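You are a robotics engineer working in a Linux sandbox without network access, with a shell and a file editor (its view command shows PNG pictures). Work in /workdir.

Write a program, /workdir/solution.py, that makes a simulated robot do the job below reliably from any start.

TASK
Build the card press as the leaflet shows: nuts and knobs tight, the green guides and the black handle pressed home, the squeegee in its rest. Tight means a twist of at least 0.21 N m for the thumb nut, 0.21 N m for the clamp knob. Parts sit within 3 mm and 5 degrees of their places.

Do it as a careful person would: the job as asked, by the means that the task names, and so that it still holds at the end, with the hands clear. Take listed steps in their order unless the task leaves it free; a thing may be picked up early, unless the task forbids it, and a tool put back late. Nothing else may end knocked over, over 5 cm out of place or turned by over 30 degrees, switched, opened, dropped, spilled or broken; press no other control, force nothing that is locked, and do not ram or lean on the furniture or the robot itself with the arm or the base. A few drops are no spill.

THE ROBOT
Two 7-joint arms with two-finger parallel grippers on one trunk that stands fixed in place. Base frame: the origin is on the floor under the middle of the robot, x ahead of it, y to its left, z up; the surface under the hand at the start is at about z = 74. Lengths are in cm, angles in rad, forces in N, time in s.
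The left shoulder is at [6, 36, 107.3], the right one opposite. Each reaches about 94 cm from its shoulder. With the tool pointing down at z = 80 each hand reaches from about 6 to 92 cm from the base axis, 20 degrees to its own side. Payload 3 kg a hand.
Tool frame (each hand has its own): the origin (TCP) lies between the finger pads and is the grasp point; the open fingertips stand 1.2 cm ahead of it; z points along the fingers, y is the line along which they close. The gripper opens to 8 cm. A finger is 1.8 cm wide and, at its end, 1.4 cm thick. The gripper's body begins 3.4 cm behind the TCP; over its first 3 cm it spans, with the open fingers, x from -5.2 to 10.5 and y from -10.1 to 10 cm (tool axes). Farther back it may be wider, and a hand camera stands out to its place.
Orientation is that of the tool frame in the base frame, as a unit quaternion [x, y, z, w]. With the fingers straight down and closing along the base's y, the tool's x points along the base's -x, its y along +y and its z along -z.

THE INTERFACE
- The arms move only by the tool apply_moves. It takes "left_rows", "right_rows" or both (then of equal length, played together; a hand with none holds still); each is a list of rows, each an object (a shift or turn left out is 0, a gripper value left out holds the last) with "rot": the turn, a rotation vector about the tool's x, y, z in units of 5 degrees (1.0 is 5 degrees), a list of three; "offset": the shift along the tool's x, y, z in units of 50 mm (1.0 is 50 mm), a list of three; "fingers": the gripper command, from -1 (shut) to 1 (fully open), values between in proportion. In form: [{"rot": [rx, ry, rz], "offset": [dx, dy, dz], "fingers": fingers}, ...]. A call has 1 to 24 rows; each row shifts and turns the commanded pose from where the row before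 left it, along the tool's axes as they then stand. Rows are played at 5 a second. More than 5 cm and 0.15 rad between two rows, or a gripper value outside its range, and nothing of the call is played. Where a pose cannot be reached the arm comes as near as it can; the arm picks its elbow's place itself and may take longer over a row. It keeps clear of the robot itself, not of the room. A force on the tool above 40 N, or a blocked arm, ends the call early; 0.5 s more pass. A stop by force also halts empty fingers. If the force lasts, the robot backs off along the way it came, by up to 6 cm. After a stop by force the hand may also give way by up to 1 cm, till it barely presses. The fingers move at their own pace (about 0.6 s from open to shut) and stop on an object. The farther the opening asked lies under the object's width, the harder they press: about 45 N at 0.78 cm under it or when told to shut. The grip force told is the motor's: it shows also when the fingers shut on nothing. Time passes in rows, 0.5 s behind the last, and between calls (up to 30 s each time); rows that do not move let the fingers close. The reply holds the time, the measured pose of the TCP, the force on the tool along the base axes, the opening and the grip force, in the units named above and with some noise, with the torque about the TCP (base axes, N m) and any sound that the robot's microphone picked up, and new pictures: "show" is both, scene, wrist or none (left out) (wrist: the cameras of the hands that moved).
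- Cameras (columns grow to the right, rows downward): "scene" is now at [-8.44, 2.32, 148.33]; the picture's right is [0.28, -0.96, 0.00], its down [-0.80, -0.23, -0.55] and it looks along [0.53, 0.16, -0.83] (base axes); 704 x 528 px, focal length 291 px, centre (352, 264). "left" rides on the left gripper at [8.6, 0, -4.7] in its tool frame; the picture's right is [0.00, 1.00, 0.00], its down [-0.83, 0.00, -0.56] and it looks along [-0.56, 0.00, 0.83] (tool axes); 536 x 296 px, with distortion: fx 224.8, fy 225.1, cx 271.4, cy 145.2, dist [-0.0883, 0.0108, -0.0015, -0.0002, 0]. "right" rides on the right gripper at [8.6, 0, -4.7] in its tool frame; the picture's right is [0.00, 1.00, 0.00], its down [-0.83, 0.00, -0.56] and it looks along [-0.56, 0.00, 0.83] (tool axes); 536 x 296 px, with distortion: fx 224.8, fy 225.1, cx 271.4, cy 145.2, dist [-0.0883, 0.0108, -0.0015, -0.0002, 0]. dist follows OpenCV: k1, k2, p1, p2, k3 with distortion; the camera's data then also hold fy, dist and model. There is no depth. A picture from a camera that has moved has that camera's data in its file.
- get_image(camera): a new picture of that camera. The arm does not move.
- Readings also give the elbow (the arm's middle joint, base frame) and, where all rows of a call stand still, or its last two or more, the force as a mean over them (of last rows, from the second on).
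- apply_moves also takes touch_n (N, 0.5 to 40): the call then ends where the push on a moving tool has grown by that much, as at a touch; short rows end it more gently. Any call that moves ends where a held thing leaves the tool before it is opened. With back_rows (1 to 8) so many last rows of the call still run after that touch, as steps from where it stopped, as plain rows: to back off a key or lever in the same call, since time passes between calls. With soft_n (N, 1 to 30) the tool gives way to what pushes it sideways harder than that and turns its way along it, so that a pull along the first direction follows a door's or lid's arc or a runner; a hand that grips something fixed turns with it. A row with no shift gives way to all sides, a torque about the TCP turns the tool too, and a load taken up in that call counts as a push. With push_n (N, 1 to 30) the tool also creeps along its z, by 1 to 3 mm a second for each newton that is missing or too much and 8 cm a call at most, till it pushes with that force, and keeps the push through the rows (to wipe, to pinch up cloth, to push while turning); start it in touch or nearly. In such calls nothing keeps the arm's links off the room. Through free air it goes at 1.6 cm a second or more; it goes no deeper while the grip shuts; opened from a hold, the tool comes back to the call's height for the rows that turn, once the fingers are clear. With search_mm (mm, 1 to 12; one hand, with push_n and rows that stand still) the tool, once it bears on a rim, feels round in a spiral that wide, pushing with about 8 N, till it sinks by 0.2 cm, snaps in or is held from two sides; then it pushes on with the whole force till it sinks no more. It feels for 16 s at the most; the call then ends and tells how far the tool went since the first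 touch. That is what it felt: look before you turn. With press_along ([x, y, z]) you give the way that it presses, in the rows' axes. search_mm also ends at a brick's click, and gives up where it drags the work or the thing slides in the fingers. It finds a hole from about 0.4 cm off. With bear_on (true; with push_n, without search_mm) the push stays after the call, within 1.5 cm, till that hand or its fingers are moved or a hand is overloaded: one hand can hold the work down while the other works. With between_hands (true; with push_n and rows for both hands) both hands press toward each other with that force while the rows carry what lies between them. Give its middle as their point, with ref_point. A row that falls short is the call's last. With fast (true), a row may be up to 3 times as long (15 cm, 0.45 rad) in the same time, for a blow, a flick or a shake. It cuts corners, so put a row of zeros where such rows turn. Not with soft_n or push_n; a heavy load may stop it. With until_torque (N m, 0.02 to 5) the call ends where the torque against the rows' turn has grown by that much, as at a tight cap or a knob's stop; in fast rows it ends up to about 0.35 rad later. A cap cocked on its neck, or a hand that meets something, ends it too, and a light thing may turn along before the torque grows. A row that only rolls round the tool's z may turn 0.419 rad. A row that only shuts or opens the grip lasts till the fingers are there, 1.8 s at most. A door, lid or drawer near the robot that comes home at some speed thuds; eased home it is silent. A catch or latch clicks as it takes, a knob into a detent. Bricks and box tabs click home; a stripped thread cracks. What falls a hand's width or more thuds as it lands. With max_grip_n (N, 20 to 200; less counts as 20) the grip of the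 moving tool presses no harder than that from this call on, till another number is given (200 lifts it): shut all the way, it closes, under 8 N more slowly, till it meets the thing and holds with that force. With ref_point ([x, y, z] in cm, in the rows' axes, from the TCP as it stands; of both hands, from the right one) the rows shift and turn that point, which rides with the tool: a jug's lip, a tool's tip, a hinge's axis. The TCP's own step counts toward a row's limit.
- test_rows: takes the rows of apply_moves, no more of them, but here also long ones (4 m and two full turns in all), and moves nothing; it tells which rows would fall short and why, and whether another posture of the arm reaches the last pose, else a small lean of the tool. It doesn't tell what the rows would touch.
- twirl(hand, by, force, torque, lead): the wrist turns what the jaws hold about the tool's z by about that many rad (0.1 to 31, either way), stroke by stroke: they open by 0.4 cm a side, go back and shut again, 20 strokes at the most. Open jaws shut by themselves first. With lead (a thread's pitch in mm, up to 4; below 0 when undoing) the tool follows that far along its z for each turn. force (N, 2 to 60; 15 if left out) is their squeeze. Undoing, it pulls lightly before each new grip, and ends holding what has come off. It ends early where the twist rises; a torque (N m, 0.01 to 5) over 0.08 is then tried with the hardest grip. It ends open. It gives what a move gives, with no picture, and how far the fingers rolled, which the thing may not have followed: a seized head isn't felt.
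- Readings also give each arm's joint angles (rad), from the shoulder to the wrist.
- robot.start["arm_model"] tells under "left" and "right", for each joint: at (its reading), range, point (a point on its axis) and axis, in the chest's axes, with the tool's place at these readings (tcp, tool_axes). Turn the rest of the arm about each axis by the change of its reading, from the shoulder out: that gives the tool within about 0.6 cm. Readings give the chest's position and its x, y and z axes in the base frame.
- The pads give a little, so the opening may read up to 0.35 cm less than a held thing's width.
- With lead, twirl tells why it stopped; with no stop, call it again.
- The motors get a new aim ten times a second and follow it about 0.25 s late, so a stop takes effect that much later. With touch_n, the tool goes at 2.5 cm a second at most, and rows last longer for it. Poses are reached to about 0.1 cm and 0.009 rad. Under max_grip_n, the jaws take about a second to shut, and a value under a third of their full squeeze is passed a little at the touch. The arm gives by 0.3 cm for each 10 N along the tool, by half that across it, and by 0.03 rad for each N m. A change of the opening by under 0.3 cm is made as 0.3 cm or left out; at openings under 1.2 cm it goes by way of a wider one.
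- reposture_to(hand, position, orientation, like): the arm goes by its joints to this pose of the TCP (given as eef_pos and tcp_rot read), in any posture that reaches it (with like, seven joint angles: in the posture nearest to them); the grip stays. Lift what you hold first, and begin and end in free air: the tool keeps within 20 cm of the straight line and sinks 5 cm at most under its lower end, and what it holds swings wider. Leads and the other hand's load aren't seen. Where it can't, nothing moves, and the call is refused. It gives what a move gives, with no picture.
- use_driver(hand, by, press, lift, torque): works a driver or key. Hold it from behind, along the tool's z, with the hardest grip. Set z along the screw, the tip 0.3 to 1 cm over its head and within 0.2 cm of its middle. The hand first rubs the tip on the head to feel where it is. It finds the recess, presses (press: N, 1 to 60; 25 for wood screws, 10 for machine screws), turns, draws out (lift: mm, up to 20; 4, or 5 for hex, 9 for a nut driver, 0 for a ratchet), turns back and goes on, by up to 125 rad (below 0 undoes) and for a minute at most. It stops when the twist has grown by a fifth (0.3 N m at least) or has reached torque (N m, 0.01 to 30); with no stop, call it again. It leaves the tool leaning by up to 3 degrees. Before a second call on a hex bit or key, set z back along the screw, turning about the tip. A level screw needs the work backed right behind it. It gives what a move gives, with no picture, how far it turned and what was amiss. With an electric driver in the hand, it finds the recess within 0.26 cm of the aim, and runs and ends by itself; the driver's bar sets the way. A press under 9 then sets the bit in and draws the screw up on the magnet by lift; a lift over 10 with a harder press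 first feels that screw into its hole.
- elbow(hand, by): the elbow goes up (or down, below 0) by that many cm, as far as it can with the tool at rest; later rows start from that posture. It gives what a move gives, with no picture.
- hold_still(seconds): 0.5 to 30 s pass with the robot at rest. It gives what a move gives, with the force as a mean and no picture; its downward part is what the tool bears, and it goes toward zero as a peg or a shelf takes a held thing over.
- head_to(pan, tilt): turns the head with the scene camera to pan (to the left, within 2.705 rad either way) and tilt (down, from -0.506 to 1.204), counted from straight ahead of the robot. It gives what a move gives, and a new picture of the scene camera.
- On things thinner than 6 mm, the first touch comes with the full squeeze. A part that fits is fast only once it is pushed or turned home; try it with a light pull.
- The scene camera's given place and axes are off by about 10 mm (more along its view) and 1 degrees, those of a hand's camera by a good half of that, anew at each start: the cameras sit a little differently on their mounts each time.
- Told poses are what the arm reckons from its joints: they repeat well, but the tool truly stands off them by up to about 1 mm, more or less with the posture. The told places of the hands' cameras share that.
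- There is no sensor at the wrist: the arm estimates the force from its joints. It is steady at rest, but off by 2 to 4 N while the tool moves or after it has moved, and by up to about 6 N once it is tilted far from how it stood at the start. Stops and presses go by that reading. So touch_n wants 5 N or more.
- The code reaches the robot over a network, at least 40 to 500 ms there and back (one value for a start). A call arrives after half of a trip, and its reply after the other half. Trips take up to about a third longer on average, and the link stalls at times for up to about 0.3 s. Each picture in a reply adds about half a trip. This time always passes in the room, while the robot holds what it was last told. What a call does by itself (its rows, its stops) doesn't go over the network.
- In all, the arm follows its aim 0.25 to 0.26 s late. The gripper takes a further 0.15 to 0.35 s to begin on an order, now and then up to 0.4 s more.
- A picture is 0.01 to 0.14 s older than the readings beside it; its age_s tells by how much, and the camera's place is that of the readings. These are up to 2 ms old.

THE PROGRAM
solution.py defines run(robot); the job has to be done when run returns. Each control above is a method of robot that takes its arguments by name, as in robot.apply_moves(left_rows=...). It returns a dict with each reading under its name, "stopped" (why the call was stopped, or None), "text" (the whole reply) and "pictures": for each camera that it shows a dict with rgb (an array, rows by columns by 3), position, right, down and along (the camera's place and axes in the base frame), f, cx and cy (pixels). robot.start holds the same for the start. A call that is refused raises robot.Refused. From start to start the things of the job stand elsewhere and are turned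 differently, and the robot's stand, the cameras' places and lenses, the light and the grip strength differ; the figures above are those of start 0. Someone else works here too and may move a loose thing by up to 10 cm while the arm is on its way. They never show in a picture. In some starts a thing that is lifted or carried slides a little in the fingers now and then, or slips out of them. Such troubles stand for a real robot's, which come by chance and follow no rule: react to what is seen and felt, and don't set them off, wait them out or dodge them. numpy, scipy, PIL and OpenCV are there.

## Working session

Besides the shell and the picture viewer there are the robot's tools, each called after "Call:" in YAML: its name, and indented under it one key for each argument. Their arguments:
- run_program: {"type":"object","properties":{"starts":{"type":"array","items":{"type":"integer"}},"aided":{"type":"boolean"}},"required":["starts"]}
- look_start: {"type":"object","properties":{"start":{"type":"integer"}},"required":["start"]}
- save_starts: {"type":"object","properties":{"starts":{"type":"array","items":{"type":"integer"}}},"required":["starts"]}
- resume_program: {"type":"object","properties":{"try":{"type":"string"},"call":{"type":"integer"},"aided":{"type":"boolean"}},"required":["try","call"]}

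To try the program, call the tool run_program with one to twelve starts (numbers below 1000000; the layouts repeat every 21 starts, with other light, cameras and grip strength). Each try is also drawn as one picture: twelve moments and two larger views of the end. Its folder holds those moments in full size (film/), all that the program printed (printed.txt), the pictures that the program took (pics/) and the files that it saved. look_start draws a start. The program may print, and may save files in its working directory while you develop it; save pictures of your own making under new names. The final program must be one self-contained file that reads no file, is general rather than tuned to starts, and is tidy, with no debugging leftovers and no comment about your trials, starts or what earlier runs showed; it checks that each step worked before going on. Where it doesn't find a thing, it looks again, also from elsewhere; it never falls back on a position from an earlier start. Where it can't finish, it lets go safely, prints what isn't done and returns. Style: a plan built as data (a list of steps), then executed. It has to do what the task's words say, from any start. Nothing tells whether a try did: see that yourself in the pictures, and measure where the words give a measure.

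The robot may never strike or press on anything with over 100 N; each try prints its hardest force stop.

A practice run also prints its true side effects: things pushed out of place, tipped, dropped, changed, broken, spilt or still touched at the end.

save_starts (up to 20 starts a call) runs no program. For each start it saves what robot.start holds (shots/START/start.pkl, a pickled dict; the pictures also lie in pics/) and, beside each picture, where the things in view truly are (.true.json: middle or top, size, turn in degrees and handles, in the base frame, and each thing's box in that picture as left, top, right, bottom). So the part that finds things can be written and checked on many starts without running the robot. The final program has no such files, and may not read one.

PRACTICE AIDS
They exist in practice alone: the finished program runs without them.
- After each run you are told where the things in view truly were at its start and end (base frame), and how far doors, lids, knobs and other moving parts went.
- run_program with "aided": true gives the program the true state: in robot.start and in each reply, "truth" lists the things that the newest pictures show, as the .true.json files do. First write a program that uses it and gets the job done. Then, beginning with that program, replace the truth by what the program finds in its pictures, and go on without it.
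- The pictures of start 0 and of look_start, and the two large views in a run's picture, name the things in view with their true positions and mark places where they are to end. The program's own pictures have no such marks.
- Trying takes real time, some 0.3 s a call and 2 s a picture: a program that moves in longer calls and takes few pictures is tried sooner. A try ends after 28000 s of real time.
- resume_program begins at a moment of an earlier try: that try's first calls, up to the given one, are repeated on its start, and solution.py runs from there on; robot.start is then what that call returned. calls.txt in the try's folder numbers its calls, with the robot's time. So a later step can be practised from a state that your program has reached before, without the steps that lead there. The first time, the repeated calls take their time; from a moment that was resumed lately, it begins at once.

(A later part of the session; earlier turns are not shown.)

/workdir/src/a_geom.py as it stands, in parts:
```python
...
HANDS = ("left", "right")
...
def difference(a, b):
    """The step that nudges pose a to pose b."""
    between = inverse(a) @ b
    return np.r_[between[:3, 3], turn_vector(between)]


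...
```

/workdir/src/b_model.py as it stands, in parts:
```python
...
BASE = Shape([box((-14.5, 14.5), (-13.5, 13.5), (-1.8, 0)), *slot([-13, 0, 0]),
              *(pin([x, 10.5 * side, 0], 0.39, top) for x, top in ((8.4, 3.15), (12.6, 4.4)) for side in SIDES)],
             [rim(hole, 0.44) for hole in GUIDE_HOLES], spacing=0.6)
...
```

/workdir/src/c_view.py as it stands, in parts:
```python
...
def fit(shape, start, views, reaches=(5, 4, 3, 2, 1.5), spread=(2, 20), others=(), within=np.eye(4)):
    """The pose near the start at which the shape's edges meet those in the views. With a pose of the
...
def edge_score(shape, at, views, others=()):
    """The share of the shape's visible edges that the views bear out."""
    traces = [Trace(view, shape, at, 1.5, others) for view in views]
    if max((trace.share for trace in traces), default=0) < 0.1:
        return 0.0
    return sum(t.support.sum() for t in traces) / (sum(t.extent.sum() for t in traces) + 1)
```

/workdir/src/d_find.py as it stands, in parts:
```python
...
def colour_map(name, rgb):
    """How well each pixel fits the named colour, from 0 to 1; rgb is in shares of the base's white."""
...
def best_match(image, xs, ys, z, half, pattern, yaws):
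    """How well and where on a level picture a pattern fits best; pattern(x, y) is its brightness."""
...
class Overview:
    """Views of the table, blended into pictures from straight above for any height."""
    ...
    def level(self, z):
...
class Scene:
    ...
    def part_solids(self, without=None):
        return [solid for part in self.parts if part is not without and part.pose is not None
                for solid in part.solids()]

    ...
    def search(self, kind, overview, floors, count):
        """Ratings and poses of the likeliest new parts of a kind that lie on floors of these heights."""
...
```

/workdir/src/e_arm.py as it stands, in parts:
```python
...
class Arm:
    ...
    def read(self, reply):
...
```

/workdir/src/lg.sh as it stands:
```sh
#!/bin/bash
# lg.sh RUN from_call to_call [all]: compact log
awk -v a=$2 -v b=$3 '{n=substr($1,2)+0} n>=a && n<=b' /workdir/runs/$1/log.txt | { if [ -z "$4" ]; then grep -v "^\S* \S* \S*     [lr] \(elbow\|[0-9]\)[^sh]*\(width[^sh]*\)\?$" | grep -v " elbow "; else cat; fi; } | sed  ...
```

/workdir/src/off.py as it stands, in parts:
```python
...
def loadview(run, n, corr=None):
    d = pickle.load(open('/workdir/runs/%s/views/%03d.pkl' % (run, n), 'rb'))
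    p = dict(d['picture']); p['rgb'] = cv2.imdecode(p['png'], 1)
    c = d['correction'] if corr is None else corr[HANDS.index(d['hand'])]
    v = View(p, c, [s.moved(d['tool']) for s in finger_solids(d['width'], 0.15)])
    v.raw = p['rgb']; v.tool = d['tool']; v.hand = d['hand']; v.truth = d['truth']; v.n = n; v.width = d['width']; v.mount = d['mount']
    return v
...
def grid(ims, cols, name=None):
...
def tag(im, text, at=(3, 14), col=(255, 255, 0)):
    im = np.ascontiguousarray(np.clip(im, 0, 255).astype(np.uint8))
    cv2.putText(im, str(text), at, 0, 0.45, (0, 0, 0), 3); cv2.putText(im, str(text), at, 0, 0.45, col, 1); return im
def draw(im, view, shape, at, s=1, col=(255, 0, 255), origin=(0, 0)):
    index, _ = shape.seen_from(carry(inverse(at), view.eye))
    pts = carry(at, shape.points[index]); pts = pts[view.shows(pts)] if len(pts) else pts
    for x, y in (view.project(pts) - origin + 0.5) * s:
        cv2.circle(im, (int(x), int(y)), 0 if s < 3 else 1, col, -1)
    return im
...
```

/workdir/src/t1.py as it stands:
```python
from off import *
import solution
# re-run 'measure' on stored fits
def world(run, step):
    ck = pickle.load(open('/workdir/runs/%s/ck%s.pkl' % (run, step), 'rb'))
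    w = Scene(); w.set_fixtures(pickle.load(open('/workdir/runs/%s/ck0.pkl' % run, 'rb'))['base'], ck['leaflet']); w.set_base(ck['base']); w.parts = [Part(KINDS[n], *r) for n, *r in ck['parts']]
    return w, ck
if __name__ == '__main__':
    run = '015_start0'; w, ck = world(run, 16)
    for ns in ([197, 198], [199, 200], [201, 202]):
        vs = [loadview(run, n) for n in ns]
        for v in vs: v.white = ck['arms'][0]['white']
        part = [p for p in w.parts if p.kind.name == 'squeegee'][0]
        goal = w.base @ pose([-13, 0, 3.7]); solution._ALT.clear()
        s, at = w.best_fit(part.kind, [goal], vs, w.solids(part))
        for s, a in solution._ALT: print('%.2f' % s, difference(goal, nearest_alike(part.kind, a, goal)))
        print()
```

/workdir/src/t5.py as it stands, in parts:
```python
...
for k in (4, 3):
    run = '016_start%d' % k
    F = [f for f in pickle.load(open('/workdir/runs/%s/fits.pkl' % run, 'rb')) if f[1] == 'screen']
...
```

```bash
cd /workdir/src && export OMP_NUM_THREADS=1 OPENBLAS_NUM_THREADS=1 && grep -h "^\[41[2-3] \|^\[42[3-6] \|^\[4\(28\|29\|30\|31\) " ../runs/016_start1/log.txt | grep -o "^\[[0-9]* \| v[0-9]* " | tr -d '\n'; echo; cat > t6.py <<'E'
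from t1 import *
run='016_start1'; w, ck = world(run, 10)
ns=[int(a) for a in sys.argv[1:]]
ims=[]
for n in ns:
    v=loadview(run,n)
    im=cv2.resize(v.raw,None,fx=1.5,fy=1.5,interpolation=cv2.INTER_CUBIC)
    draw(im,v,BASE,w.base,1.5)
    ims.append(tag(im,n))
grid(ims,2,'a')
E
grep -h " track " ../runs/016_start*/log.txt | sed -e 's/.*track//' -e 's/[][]//g' | awk '{d=sqrt($3*$3+$4*$4); if($1>0.42 && d>0.2) print}' | head -50
```

```text
[412 [413  v132 [413 [413 [423 [424  v133 [425 [426  v134 [426 [426 [426 [426 [428  v135 [429 [430 [431  v136 [431 [431 [431 [431 [431 
 0.86 0.32 -0.04 -0.22 -0.   -0.   -0.   -0.22
 0.87 0.29 -0.08  0.26  0.    0.   -0.    0.08
 0.7 0.34 -0.1  -0.2   0.01  0.    0.    0.05
 0.73 0.61 -0.47 -0.03  0.    0.   -0.    0.16
 0.92 0.46 -0.04 -0.21  0.   -0.    0.    0.21
 0.68 0.27 -0.24 -0.07  0.01 -0.    0.   -0.27
 0.92 0.22  0.19  0.09 -0.   -0.   -0.   -0.  
 0.48 0.38  0.53 -0.02  0.    0.    0.   -0.6 
 0.44 0.37 -0.28 -0.03  0.   -0.   -0.   -0.07
```

```bash
cd /workdir/src && export OMP_NUM_THREADS=1 OPENBLAS_NUM_THREADS=1 && python3 t6.py 132 133 134 135
```

```text
(no output)
```

View /workdir/v/a.png

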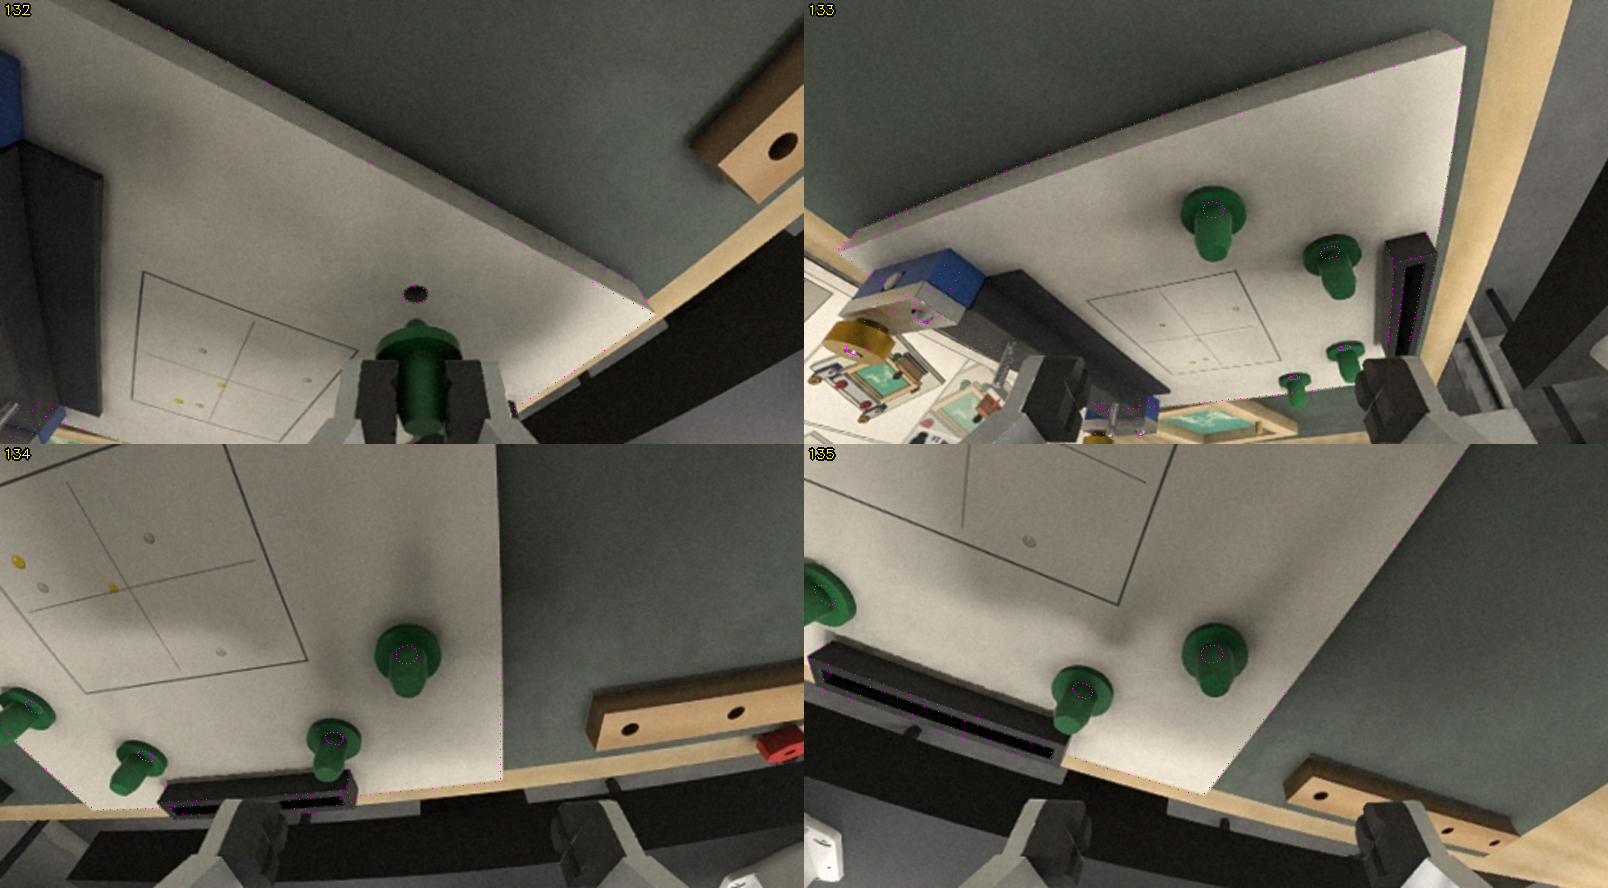

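```bash
cd /workdir/src && W=230 ./lg.sh 016_start6 109 136 | tail -22; echo; W=260 ./lg.sh 016_start12 198 270 | tail -n +5
```

```text
109 plan beam [37.57 47. 75.83] tilt 0.0/-103 yaw 0.0 -> left cost 4.2 direct 0.0 grasp [0. 0. 1.55] off 0 w 4.0 tooltilt 0 yaw -90
113 measure beam 0.58 [0.52 0.55] [37.55 47.03 75.84] tilt 0.0/-163 yaw -0.1 moved [-0.01 0.03 0. ] mid [36.45 47.03 77.04]
113 plan beam [37.55 47.03 75.84] tilt 0.0/-163 yaw -0.1 -> left cost 4.1 direct 0.0 grasp [0. 0. 1.55] off 0 w 4.0 tooltilt 0 yaw -90
115 measure beam 0.58 [0.49 0.52 0.62] [37.59 47.02 75.84] tilt 0.0/164 yaw -0.0 moved [ 0.04 -0.01 0.01] mid [36.49 47.02 77.04]
115 follow [ 0.04 -0.01 0.01 -0. -0. 0.03]
117 l 6 {'touch_n': 8} [37.53 47. 77.39] e [-0.06 -0.02 -0. ] [0.2 0. 0. ] F [-0. -1. -2.] w 5.38 0
120 grip beam [0.62 0.62 0.63] [0.08 0.01 1.54] change [ 0.06 -0.05 -0. ] [ 0.3 0.2 -0. ]
122 grip beam [0.71 0.73 0.74] [0.09 0.01 1.55] change [0.01 0.01 0.01] [ 0.2 -0.4 -0.1]
122 track 0.88 0.87 [-0.01 0. -0. 0. 0. -0.09]
124 l 10 {'touch_n': 9} [52.67 17.88 80.49] e [ 0. -0.06 1.03] [-0.1 0.3 -0.2] F [-1. -0. -3.] w 3.98 29 stop8: touch
124 inserted [-0.01 -0.06 1.03 -0.13 0.26 -0.24]
125 l 5 {'push_n': 10, 'search_mm': 3, 'press_along': [-0.004255212735629655, -0.004231205893679698, 0.9999819948685374]} [52.58 18.16 79.38] e [-0.09 0.28 -1.11] [3.2 0.6 0.4] F [ 0. -1. -2.] w 3.98 29 the left tool went since th
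125 searched [-0.11 0.3 -0.08 3.03 0.82 0.18]
131 track 0.81 0.8 [-0.01 -0. 0. -0. 0. 0.07]
131 measure beam 0.72 [0.46 0.8 ] [52.5 18.28 77.85] tilt 0.0/169 yaw 0.1 moved [-0.08 -0.07 0.01] mid [51.4 18.27 79.05]
131 miss beam [-0.18 0.23 -0.07 -0. -0. 0.01] [51.5, 18.2, 79.1]
131 RESULT beam [ 0.29 -0.07 0. 0.01]
135 track 0.8 0.74 [ 0.04 -0.04 -0. -0. -0. -0.01]
135 measure beam 0.69 [0.66 0.69] [52.62 18.26 77.68] tilt 0.0/168 yaw 0.1 moved [ 0.12 -0.02 -0.17] mid [51.52 18.26 78.88]
135 miss beam [-0.11 0.25 -0.24 -0. -0. 0.08] [51.5, 18.2, 79.1]
135 RESULT beam [ 0.27 -0.24 0. 0.08]
135 SETBACK the beam does not sit in its place

198 === STEP 6 nut
198 plan nut [39.72 -3.55 75.8 ] tilt 0.0/84 yaw 76.0 -> left cost 0.1 direct 0.0 grasp [0. 0. 0.55] off 0 w 2.8 tooltilt 0 yaw -74
198 miss nut [-16.25 -27.05 -4.9 -0. -0. -0. ] [56.0, 2.4, 80.5]
198 plan nut [39.72 -3.55 75.8 ] tilt 0.0/84 yaw 76.0 -> left cost 0.1 direct 0.0 grasp [0. 0. 0.55] off 0 w 2.8 tooltilt 0 yaw -74
202 measure nut 0.74 [0.72 0.53] [39.73 -3.55 75.88] tilt 0.0/-9 yaw 74.1 moved [0. 0. 0.08] mid [39.73 -3.55 75.63]
202 plan nut [39.73 -3.55 75.88] tilt 0.0/-9 yaw 74.1 -> left cost 0.1 direct 0.0 grasp [0. 0. 0.55] off 0 w 2.8 tooltilt 0 yaw -61
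204 measure nut 0.74 [0.7 0.55 0.68] [39.72 -3.55 75.86] tilt 0.0/179 yaw 76.3 moved [-0.01 -0. -0.02] mid [39.72 -3.55 75.61]
204 follow [-0. 0. -0.02 -0. -0. -0. ]
206 l 6 {'touch_n': 8} [39.69 -3.61 76.37] e [-0.03 -0.06 -0.04] [ 0.2 0. -0.1] F [-2. 2. 1.] w 4.2 0
208 l 3 [39.69 -3.59 79.41] e [-0.03 -0.04 -0. ] [ 0.2 0. -0.1] F [-1. 2. -3.] w 0.0 24 stop3: the held thing left the tool
209 SETBACK the nut is not in the fingers
219 rough base 0.62 [38.39 12.99 76.88] tilt 0.0/0 yaw 0.0
219 track 0.54 0.39 [ 0.16 0.03 0. 0. -0. 0.02]
228 found nut 0.81 [39.71 -3.55 75.8 ] tilt 0.0/-107 yaw 165.0
228 plan nut [39.71 -3.55 75.8 ] tilt 0.0/-107 yaw 165.0 -> left cost 0.1 direct 0.1 grasp [0. 0. 0.55] off 0 w 2.8 tooltilt 0 yaw -90
228 miss nut [-11.44 -27.07 -4.9 0. -0. 0. ] [56.0, 2.4, 80.5]
228 plan nut [39.71 -3.55 75.8 ] tilt 0.0/-107 yaw 165.0 -> left cost 0.1 direct 0.1 grasp [0. 0. 0.55] off 0 w 2.8 tooltilt 0 yaw -90
233 measure nut 0.79 [0.75 0.6 ] [39.69 -3.54 75.92] tilt 0.0/38 yaw 165.9 moved [-0.03 0. 0.12] mid [39.69 -3.54 75.67]
233 plan nut [39.69 -3.54 75.92] tilt 0.0/38 yaw 165.9 -> left cost 0.1 direct 0.1 grasp [0. 0. 0.55] off 0 w 2.8 tooltilt 0 yaw -89
235 measure nut 0.78 [0.75 0.6 0.69] [39.68 -3.55 75.91] tilt 0.0/-81 yaw 166.3 moved [-0. -0.01 -0.01] mid [39.68 -3.55 75.66]
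235 follow [ 0. 0.01 -0.01 -0. 0. -0. ]
237 l 6 {'touch_n': 8} [39.73 -3.55 76.46] e [ 0.05 -0. 0. ] [0.2 0.1 0.1] F [-1. 1. 2.] w 4.2 0
240 grip nut [0.67 0.66 0.26] [-0.06 0.01 0.55] change [-0.06 0.06 -0. ] [ 0. 0.2 -0. ]
242 grip nut [0.66 0.66 0.3 ] [-0.06 0.01 0.55] change [-0. -0. 0.] [0.1 0.1 0. ]
242 track 0.67 0.46 [ 0.02 -0.04 0. -0. 0. -0.06]
244 l 8 {'touch_n': 9} [51.12 23.5 81.69] e [-0.03 -0.03 0.44] [ 0.2 -0. 0.1] F [ 0. 0. -2.] w 2.53 31 
244 inserted [ 0.03 0.03 0.44 -0.15 0.05 0.14]
244 keys ['stopped', 'text', 'clock', 'head pan, tilt', '
245 l twirl {'by': 12, 'torque': 0.38, 'lead': 1.25} [51.14 23.51 81.38] e [ 0.02 0.01 -0.31] [-0. 0.2 10.1] F [-2. 2. -1.] w 0.0 18 
245 SETBACK the nut is not tight
246 l 3 [51.07 23.58 84.36] e [-0.07 0.07 -0.02] [-0. -0. 0.] F [-1. 2. -3.] w 0.0 18 
247 l 11 {'width': 8} [31.07 5.66 96.87] e [-0.05 0.01 -0.06] [ 0.1 -0.2 -0.2] F [ 0. 2. -1.] w 8.01 0 
248 l 1 v93 [31.13 5.69 96.82] e [ 0.01 0.05 -0.1 ] [ 0. -0.1 0.2] F [ 0. 2. -1.] w 8.01 0 
249 l 5 {'width': 8} [31.08 19.65 96.89] e [-0.04 0. -0.04] [-0.2 -0.1 0.3] F [-2. -2. -3.] w 8.01 0 
250 l 1 v94 [31.1 19.6 96.92] e [-0.02 -0.05 -0.01] [-0. -0.1 0.2] F [-2. -1. -3.] w 8.01 0 
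251 l 5 {'width': 8} [45.13 19.65 96.96] e [0.01 0. 0.03] [0. 0. 0.2] F [-2. -1. -1.] w 8.01 0 
252 l 1 v95 [45.14 19.67 96.96] e [0.02 0.03 0.03] [ 0. -0.1 0.2] F [-2. -1. -1.] w 8.01 0 
253 l 5 {'width': 8} [45.17 5.55 96.92] e [ 0.05 -0.1 -0.01] [ 0.2 -0.1 0.2] F [-0. 1. -1.] w 8.01 0 
254 l 1 v96 [45.15 5.58 96.93] e [ 0.03 -0.06 0.01] [ 0. -0.1 0.2] F [-0. 1. -1.] w 8.01 0 
254 rough base 0.59 [37.97 12.98 76.87] tilt 0.0/0 yaw 0.0
254 track 0.56 0.43 [ 0.11 0.06 0. 0. 0. -0.01]
255 l 5 {'width': 8} [44.66 16.24 93.02] e [-0. 0.02 -0.03] [-0.1 -0.1 0.2] F [-3. 0. -2.] w 8.01 0 
256 l 1 v97 [44.63 16.21 93.01] e [-0.03 -0.02 -0.03] [ 0. -0.1 0.2] F [-3. 0. -2.] w 8.01 0 
257 l 5 {'width': 8} [44.73 30.26 93.06] e [0.07 0.04 0.01] [-0.1 -0.1 0.2] F [-2. -1. -1.] w 8.01 0 
258 l 1 v98 [44.71 30.25 93.06] e [0.05 0.02 0.02] [-0.1 -0.1 -0.3] F [-3. -0. -1.] w 8.01 0 
259 l 5 {'width': 8} [58.72 30.21 93.05] e [ 0.06 -0.01 0. ] [-0.1 0. -0.3] F [-2. 1. -1.] w 8.01 0 
260 l 1 v99 [58.69 30.22 93.08] e [ 0.03 -0. 0.04] [-0. -0.1 -0.3] F [-2. 1. -1.] w 8.01 0 
261 l 5 {'width': 8} [58.59 16.22 93.02] e [-0.07 -0. -0.03] [ 0.1 0. -0.2] F [-1. 3. -1.] w 8.01 0 
262 l 1 v100 [58.59 16.22 93.07] e [-0.07 0. 0.03] [-0. -0.1 -0.3] F [-1. 3. -1.] w 8.01 0 
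262 found nut 0.68 [46.57 23.78 77.34] tilt 0.0/24 yaw 70.7
262 plan nut [46.57 23.78 77.34] tilt 0.0/24 yaw 70.7 -> left cost inf direct 0.1 grasp [0. 0. 0.55] off 0 w 2.8 tooltilt 0 yaw 71
262 miss nut [-4.11 0.24 -3.37 -0. 0. 0. ] [46.6, 23.8, 77.6]
262 plan nut [46.57 23.78 77.34] tilt 0.0/24 yaw 70.7 -> left cost inf direct 0.1 grasp [0. 0. 0.55] off 0 w 2.8 tooltilt 0 yaw 71
263 l 13 {'width': 8} [45.95 26.14 85.95] e [-0.01 0.03 0.01] [-0.2 0.1 0. ] F [ 2. -0. -2.] w 8.01 0 
264 l 1 v101 [45.97 26.11 85.95] e [0.01 0.01 0.01] [-0.1 0.1 0. ] F [ 1. 0. -2.] w 8.01 0 
265 l 15 {'width': 8} [47.95 24.11 82.9 ] e [ 0. -0. -0.01] [ 0. -0.2 -0.1] F [-2. 2. -2.] w 8.01 0 
266 l 1 v102 [47.94 24.13 82.94] e [-0.01 0.02 0.03] [ 0.1 -0.2 -0.2] F [-2. 2. -2.] w 8.01 0 
266 measure nut 0.75 [0.69 0.68] [46.56 23.76 77.43] tilt 0.0/-157 yaw 71.5 moved [-0.01 -0.01 0.09] mid [46.56 23.76 77.18]
266 plan nut [46.56 23.76 77.43] tilt 0.0/-157 yaw 71.5 -> left cost inf direct 0.1 grasp [0. 0. 0.55] off 0 w 2.8 tooltilt 0 yaw 71
266 rough nut inf left 2.75 [46.37 23.76 77.34] tilt 50.0/180 yaw 0.0
266 SETBACK the fingers cannot get at the nut
267 l 3 [47.94 24.06 85.91] e [-0.01 -0.06 -0.02] [ 0. -0.2 -0.2] F [-0. 2. -4.] w 8.01 0 
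268 l 8 {'width': 8} [30.61 5.7 96.9 ] e [-0.02 -0. -0.03] [ 0.3 -0.1 -0.1] F [-2. 0. -2.] w 8.01 0 
269 l 1 v103 [30.68 5.68 96.9 ] e [ 0.05 -0.02 -0.03] [ 0.2 0. -0. ] F [-2. 0. -2.] w 8.01 0 
270 l 5 {'width': 8} [30.6 19.72 96.92] e [-0.03 0.02 -0.01] [-0.2 0. 0. ] F [ 2. 1. -2.] w 8.01 0 
```

```bash
cd /workdir/src && W=400 ./lg.sh 016_start17 154 171 | tail -n +6 | sed -e "s/'press_along[^}]*}//"; echo; W=200 ./lg.sh 016_start14 447 680 | grep -v "^[0-9]* plan\|^[0-9]* miss\|follow" | sed -e "s/'press_along[^}]*}//"
```

```text
154 plan cover [ 50.58 -26.96 74.84] tilt 17.2/-99 yaw 163.5 -> left cost 4.5 direct 1.4 grasp [-0. 0.48 1.32] off 20 w 6.4 tooltilt 4 yaw -106
154 miss cover [-13.35 -55.45 -4.42 17.24 -0.12 -16.67] [64.0, 7.5, 79.3]
154 plan cover [ 50.58 -26.96 74.84] tilt 17.2/-99 yaw 163.5 -> left cost 4.5 direct 1.4 grasp [-0. 0.48 1.32] off 20 w 6.4 tooltilt 4 yaw -106
158 measure cover 0.68 [0.71 0.65] [ 50.51 -27.01 74.87] tilt 24.0/-107 yaw 162.7 moved [-0.07 -0.05 0.02] mid [ 50.51 -27.01 74.87]
158 plan cover [ 50.51 -27.01 74.87] tilt 24.0/-107 yaw 162.7 -> left cost 4.7 direct 1.4 grasp [-0. 0.48 1.32] off 20 w 6.4 tooltilt 4 yaw -107
160 measure cover 0.65 [0.72 0.64 0.44] [ 50.51 -27.01 74.85] tilt 23.9/-107 yaw 162.7 moved [ 0. -0. -0.01] mid [ 50.51 -27.01 74.85]
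160 follow [-0. 0.01 -0.01 0.1 0.06 0.04]
162 l 6 {'touch_n': 8} [ 50.54 -27.1 76.18] e [ 0.05 0.01 -0.07] [0. 0.1 0.2] F [-0. 1. 0.] w 8.0 0
165 grip cover [0.6 0.61 0.78] [0.01 0.02 1.64] change [0.03 0.07 0.31] [-0.5 12.4 0.1]
167 grip cover [0.8 0.83 0.17] [0.03 0.02 1.64] change [0.01 0. 0. ] [ 0. 0.4 -0.2]
167 track 0.71 0.47 [ 0.05 -0.08 -0. -0. 0. 0.02]
169 l 12 {'touch_n': 9} [63.95 29.23 82.04] e [-0.04 -0.04 1.39] [ 0.4 -0.1 -0.1] F [-0. -0. -2.] w 6.32 37 stop9: touch
169 inserted [ 0.03 0.03 1.39 -0.38 0.13 -0.09]
170 l 5 {'push_n': 10, 'search_mm': 3,  [64. 29. 81.86] e [ 0.05 -0.23 -0.18] [ 0.4 -1.5 3.4] F [ 0. -0. -0.] w 6.32 37 the left tool went since the first touch: [0.03, -0.2, -0.18] stop5: it sank and bears again, or is held from two sides
170 searched [-0.1 0.25 1.2 -0.81 1.58 3.3 ]
170 SETBACK the cover does not go in

447 track 0.83 0.73 [-0.03 -0.02 0.01 0. 0. -0.07]
447 measure guide 0.73 [0.72 0.74] [37.76 18.22 77.13] tilt 0.1/-86 yaw -111.2 moved [-0.01 -0.05 0. ] mid [37.76 18.22 77.48]
447 RESULT guide [ 0.01 -0.01 0.09 0. ]
447 === STEP 11 screen
452 measure screen 0.88 [0.81 0.83] [54.97 65.7 75.57] tilt 0.0/81 yaw -15.8 moved [ 0.05 -0.02 -0.09] mid [54.97 65.7 76.14]
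455 measure screen 0.81 [0.78 0.83 0.67] [54.97 65.71 75.6 ] tilt 0.0/100 yaw -15.7 moved [0. 0.01 0.04] mid [54.97 65.71 76.18]
457 l 6 {'touch_n': 8} [58.03 73.16 76.24] e [-0.07 0.02 -0.01] [-0.1 -0.1 -0. ] F [ 0. -1. 2.] w 3.4 1
460 grip screen [0.78 0.78 0.49] [ 0.93 -7.99 0.65] change [0. 0.01 0. ] [ 0. -0.4 0. ]
462 grip screen [0.71 0.72 0.57] [ 0.93 -7.99 0.66] change [ 0. -0. 0.] [-0. -0. -0.]
462 track 0.0 0.0 [ 0.01 -0.05 0. 0. 0. -0.03]
462 SETBACK the base is not where it was
466 grip screen [0.75 0.75 0.51] [ 0.93 -7.99 0.66] change [-0. 0.01 0. ] [-0. 0. -0.]
467 l 6 {'touch_n': 7} [58.1 73.15 76.24] e [ 0.07 -0. -0.03] [-0.2 -0.3 -0.3] F [-1. 0. 1.] w 1.96 29
477 rough base 0.6 [38.44 27.84 76.93] tilt 0.0/0 yaw 0.0
477 track 0.54 0.32 [ 0.04 0.13 0. 0. -0. 0.04]
489 measure screen 0.87 [0.8 0.82] [55. 65.7 75.58] tilt 0.0/55 yaw -16.0 moved [-0. -0.03 -0.11] mid [55. 65.7 76.16]
491 measure screen 0.76 [0.74 0.84 0.56] [55. 65.73 75.62] tilt 0.0/-175 yaw -16.0 moved [-0. 0.04 0.04] mid [55. 65.73 76.2 ]
493 l 6 {'touch_n': 8} [53.74 57.79 76.27] e [-0.01 0.02 -0. ] [ 0.2 -0.1 0.2] F [1. 1. 1.] w 3.4 0
496 grip screen [0.68 0.67 0.46] [1. 8.01 0.64] change [ 0.04 0.03 -0.04] [-0.3 -0.2 -0.4]
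498 grip screen [0.7 0.69 0.49] [1.01 8.01 0.64] change [0.01 0. 0. ] [ 0. -0.2 -0.1]
498 track 0.0 0.0 [ 0. -0.01 0. -0. -0. -0. ]
498 SETBACK the base is not where it was
502 grip screen [0.7 0.7 0.44] [1. 8.01 0.63] change [-0.01 -0. -0.01] [-0. 0.2 0.1]
503 l 6 {'touch_n': 7} [53.75 57.76 76.28] e [ 0.03 -0. -0.01] [ 0.1 -0. -0.2] F [ 2. -1. 1.] w 1.96 29
513 rough base 0.59 [37.89 27.97 76.92] tilt 0.0/0 yaw 0.0
513 track 0.57 0.51 [0.13 0. 0. 0. 0. 0.04]
525 measure screen 0.89 [0.84 0.82] [55.07 65.71 75.58] tilt 0.0/58 yaw -16.4 moved [ 0.01 -0.02 -0.11] mid [55.07 65.71 76.16]
527 measure screen 0.77 [0.83 0.82 0.53] [55.07 65.71 75.61] tilt 0.0/176 yaw -16.3 moved [-0. 0.01 0.03] mid [55.07 65.71 76.18]
529 l 6 {'touch_n': 8} [53.78 57.8 76.25] e [-0. 0.04 -0.01] [-0.1 -0.1 0.1] F [ 1. -0. 2.] w 3.4 0
532 grip screen [0.8 0.81 0.48] [0.98 8.02 0.58] change [ 0.01 0.05 -0.05] [-0.4 -0.4 -0.1]
533 l 15 [49.04 46.31 83.02] e [10.93 26.35 1.27] [ 0.7 -0.3 -11.4] F [ 1. -1. 2.] w 0.0 22 stop5: the held thing left the tool
533 SETBACK the left hand did not get there: stop5: the held thing left the tool
543 rough base 0.6 [37.81 27.97 76.92] tilt 0.0/0 yaw 0.0
543 track 0.57 0.46 [ 0.15 -0.01 0. 0. 0. 0.03]
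551 found screen 0.84 [51.97 59.14 75.64] tilt 0.0/-26 yaw -14.5
555 measure screen 0.91 [0.82 0.87] [51.99 59.15 75.6 ] tilt 0.0/32 yaw -14.4 moved [ 0.02 0.01 -0.04] mid [51.99 59.15 76.17]
557 measure screen 0.83 [0.79 0.85 0.68] [52.01 59.15 75.63] tilt 0.0/75 yaw -14.5 moved [0.01 0. 0.03] mid [52.01 59.15 76.2 ]
559 l 6 {'touch_n': 8} [55.02 66.75 76.27] e [ 0.05 0.1 -0.01] [ 0.2 -0.1 0.1] F [ 2. -2. 2.] w 3.4 0
562 grip screen [0.83 0.83 0.53] [ 0.96 -7.99 0.62] change [-0.08 0.12 0.01] [-0.1 -0.3 -0. ]
564 grip screen [0.73 0.71 0.51] [ 0.96 -8. 0.64] change [-0. -0.01 0.02] [-0.1 -0.2 -0. ]
564 track 0.0 0.0 [ 0. 0.03 0. 0. -0. 0.05]
564 SETBACK the base is not where it was
568 grip screen [0.82 0.82 0.53] [ 0.96 -7.99 0.63] change [ 0. 0.01 -0.02] [0.1 0.2 0. ]
569 l 6 {'touch_n': 7} [54.93 66.62 76.36] e [ 0.01 -0.03 0.06] [ 0.2 -0. -0.1] F [ 2. -0. 1.] w 1.96 29
579 rough base 0.6 [37.96 27.96 76.92] tilt 0.0/0 yaw 0.0
579 track 0.61 0.6 [-0.02 0. 0.01 0. 0. 0.03]
591 measure screen 0.92 [0.84 0.88] [51.98 59.08 75.58] tilt 0.0/61 yaw -14.5 moved [-0.02 -0.05 -0.11] mid [51.98 59.08 76.16]
593 measure screen 0.84 [0.82 0.86 0.68] [51.99 59.08 75.6 ] tilt 0.0/84 yaw -14.6 moved [0.02 0. 0.02] mid [51.99 59.08 76.18]
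595 l 6 {'touch_n': 8} [54.99 66.6 76.24] e [ 0.02 0.03 -0.01] [-0.2 -0.1 -0. ] F [ 2. -2. 3.] w 3.37 0
598 grip screen [0.8 0.8 0.52] [ 1. -7.99 0.66] change [-0.01 0.04 -0.01] [ 0.1 -0.3 0. ]
600 grip screen [0.73 0.71 0.48] [ 1. -8. 0.67] change [-0. -0.01 0.02] [-0.1 -0.2 -0. ]
600 track 0.0 0.0 [-0. 0.04 0. 0. -0. 0.03]
600 SETBACK the base is not where it was
605 grip screen [0.81 0.82 0.52] [ 1.01 -7.99 0.66] change [ 0.01 0.01 -0.01] [0.1 0.1 0.1]
606 l 6 {'touch_n': 7} [54.92 66.5 76.34] e [-0.06 -0.06 0.07] [ 0.1 0. -0.3] F [1. 2. 0.] w 1.96 29
616 rough base 0.6 [37.95 27.96 76.92] tilt 0.0/0 yaw 0.0
616 track 0.6 0.6 [-0.01 -0. 0. -0. 0. 0.04]
628 measure screen 0.92 [0.84 0.87] [51.87 59.01 75.6 ] tilt 0.0/4 yaw -14.8 moved [-0.03 -0.03 -0.1 ] mid [51.87 59.01 76.17]
630 measure screen 0.83 [0.79 0.85 0.69] [51.9 59.02 75.61] tilt 0.0/72 yaw -14.8 moved [0.03 0.01 0.02] mid [51.9 59.02 76.19]
632 l 6 {'touch_n': 8} [54.95 66.5 76.29] e [0.04 0. 0.03] [ 0.1 -0.2 -0.1] F [-0. -2. 2.] w 3.37 0
635 grip screen [0.8 0.8 0.54] [ 1.03 -7.99 0.65] change [ 0.01 0.03 -0. ] [ 0. -0.2 0.1]
637 grip screen [0.75 0.71 0.57] [ 1.03 -8. 0.66] change [ 0. -0.01 0.02] [-0.1 -0.1 -0. ]
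637 track 0.0 0.0 [-0. 0.01 0. 0. -0. 0.04]
637 SETBACK the base is not where it was
641 grip screen [0.79 0.8 0.53] [ 1.03 -7.99 0.66] change [ 0. 0.01 -0.01] [0. 0.1 0. ]
642 l 6 {'touch_n': 7} [54.97 66.48 76.4 ] e [0.03 0. 0.08] [-0.2 0.2 0.1] F [ 1. -0. 1.] w 1.96 29
652 rough base 0.59 [37.93 27.96 76.92] tilt 0.0/0 yaw 0.0
652 track 0.61 0.6 [ 0.04 0. 0.01 0. -0. 0.05]
664 measure screen 0.9 [0.82 0.86] [51.92 58.99 75.59] tilt 0.0/94 yaw -14.5 moved [-0.03 -0.03 -0.11] mid [51.92 58.99 76.16]
666 measure screen 0.84 [0.81 0.84 0.71] [51.93 59. 75.61] tilt 0.0/89 yaw -14.6 moved [0.01 0.01 0.03] mid [51.93 59. 76.19]
668 l 6 {'touch_n': 8} [54.92 66.55 76.24] e [ 0.01 0.07 -0.02] [ 0.1 -0. -0.1] F [1. 0. 2.] w 3.4 0
671 grip screen [0.81 0.81 0.53] [ 0.99 -7.99 0.63] change [0.02 0.08 0.02] [-0.1 -0.3 0.1]
673 grip screen [0.74 0.71 0.48] [ 0.99 -7.99 0.65] change [-0.01 -0.01 0.02] [-0.1 -0.2 -0. ]
673 track 0.94 0.93 [ 0. 0.01 0. 0. -0. 0.03]
675 l 9 {'touch_n': 9} [38.08 35.98 80.33] e [0.02 0.02 1.58] [-0.1 -0. 0.1] F [-2. -2. 6.] w 1.96 29 stop5: touch
675 inserted [ 0.04 0.02 1.6 -0.13 -0. 0.09]
676 l 5 {'push_n': 10, 'search_mm': 3,  [38.41 35.95 80.32] e [ 0.33 -0.03 -0.01] [ 0.5 -0. -0.3] F [0. 1. 4.] w 1.96 29
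676 searched [ 0.32 0. 1.53 0.33 -0. -0.25]
676 SETBACK the screen does not go in
680 grip screen [0.78 0.79 0.79] [ 0.99 -7.98 0.62] change [ 0. 0.01 -0.03] [0. 1.6 0. ]
```

```bash
cd /workdir/src && export OMP_NUM_THREADS=1 OPENBLAS_NUM_THREADS=1 && cat > t7.py <<'E'
from t1 import *
import re
ims=[]
for k in (1,3,4,6,8,12,14,15,17,18):
    run='016_start%d'%k; lines=open('/workdir/runs/%s/log.txt'%run).read().split('\n'); ns=[]; step=None
    for l in lines:
        m=re.search(r' v(\d+) ',l)
        if m: ns.append(int(m[1]))
        if '=== STEP' in l: step=int(l.split()[-2])
        if 'rough base' in l and step is not None: break
    w,ck=world(run,step); vs=[loadview(run,n) for n in ns[-4:]]
    for v in vs: v.white=ck['arms'][HANDS.index(v.hand)]['white']
    middle=w.base[:3,3]; ov=Overview(vs,middle-30,middle+30)
    pale=colour_map('pale',ov.level(middle[2])).astype(np.float32)
    match,base=best_match(pale,ov.xs,ov.ys,middle[2],(17,17),lambda x,y:(abs(x)<14.5)&(abs(y)<13.5),range(-30,31,2))
    others=w.part_solids()
    f=lambda s,r,d: fit(BASE,s,vs,r,(d,d,0.01,1e-3,1e-3,d),others)
    a=f(base,(9,6,4,3,2,1.5),1); b=f(w.base,(3,2,1.5),0.3)
    print(k,step,'%.2f'%match,difference(w.base,base),'%.2f'%edge_score(BASE,a,vs,others),difference(w.base,a),'%.2f'%edge_score(BASE,b,vs,others),difference(w.base,b))
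    ims.append(tag(np.dstack([pale*255]*3),k))
grid(ims,5,'a')
E
python3 t7.py
```

```text
1 10 0.72 [-0.    0.2   0.    0.    0.    0.24] 0.83 [-0.02  0.11  0.01  0.    0.    0.32] 0.83 [-0.02  0.11  0.01 -0.    0.    0.3 ]
3 11 0.71 [-0.  -0.   0.   0.   0.  -0.1] 0.86 [-0.01 -0.08  0.    0.    0.   -0.04] 0.86 [-0.01 -0.08  0.   -0.    0.   -0.04]
4 11 0.71 [-0.2  -0.   -0.    0.   -0.    0.59] 0.87 [-0.06 -0.04 -0.    0.    0.   -0.06] 0.87 [-0.06 -0.04 -0.   -0.    0.   -0.06]
6 2 0.72 [-0.   -0.    0.    0.   -0.   -0.07] 0.84 [-0.04 -0.03  0.    0.   -0.    0.02] 0.84 [-0.04 -0.03  0.    0.    0.    0.02]
8 11 0.70 [0.  0.  0.  0.  0.  0.1] 0.90 [ 0.   -0.03 -0.    0.    0.    0.06] 0.90 [ 0.   -0.03 -0.   -0.    0.    0.06]
12 6 0.79 [-0.   -0.   -0.   -0.   -0.    0.06] 0.86 [-0.    0.02  0.   -0.   -0.   -0.04] 0.86 [-0.    0.02  0.    0.    0.   -0.04]
14 2 0.82 [-0.2   0.   -0.    0.   -0.   -0.02] 0.79 [-0.12 -0.04  0.    0.    0.    0.01] 0.79 [-0.12 -0.04  0.    0.    0.    0.01]
15 11 0.70 [-0.    0.    0.    0.   -0.    0.28] 0.90 [-0.   -0.05  0.    0.   -0.    0.01] 0.90 [-0.   -0.05  0.    0.    0.    0.01]
17 4 0.75 [-0.   -0.    0.   -0.    0.    0.02] 0.82 [ 0.05  0.01  0.   -0.    0.   -0.06] 0.82 [ 0.05  0.01  0.    0.    0.   -0.06]
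18 11 0.71 [ 0.  -0.   0.  -0.  -0.   0.2] 0.89 [ 0.02  0.01  0.   -0.   -0.    0.01] 0.89 [0.02 0.01 0.   0.   0.   0.01]
```

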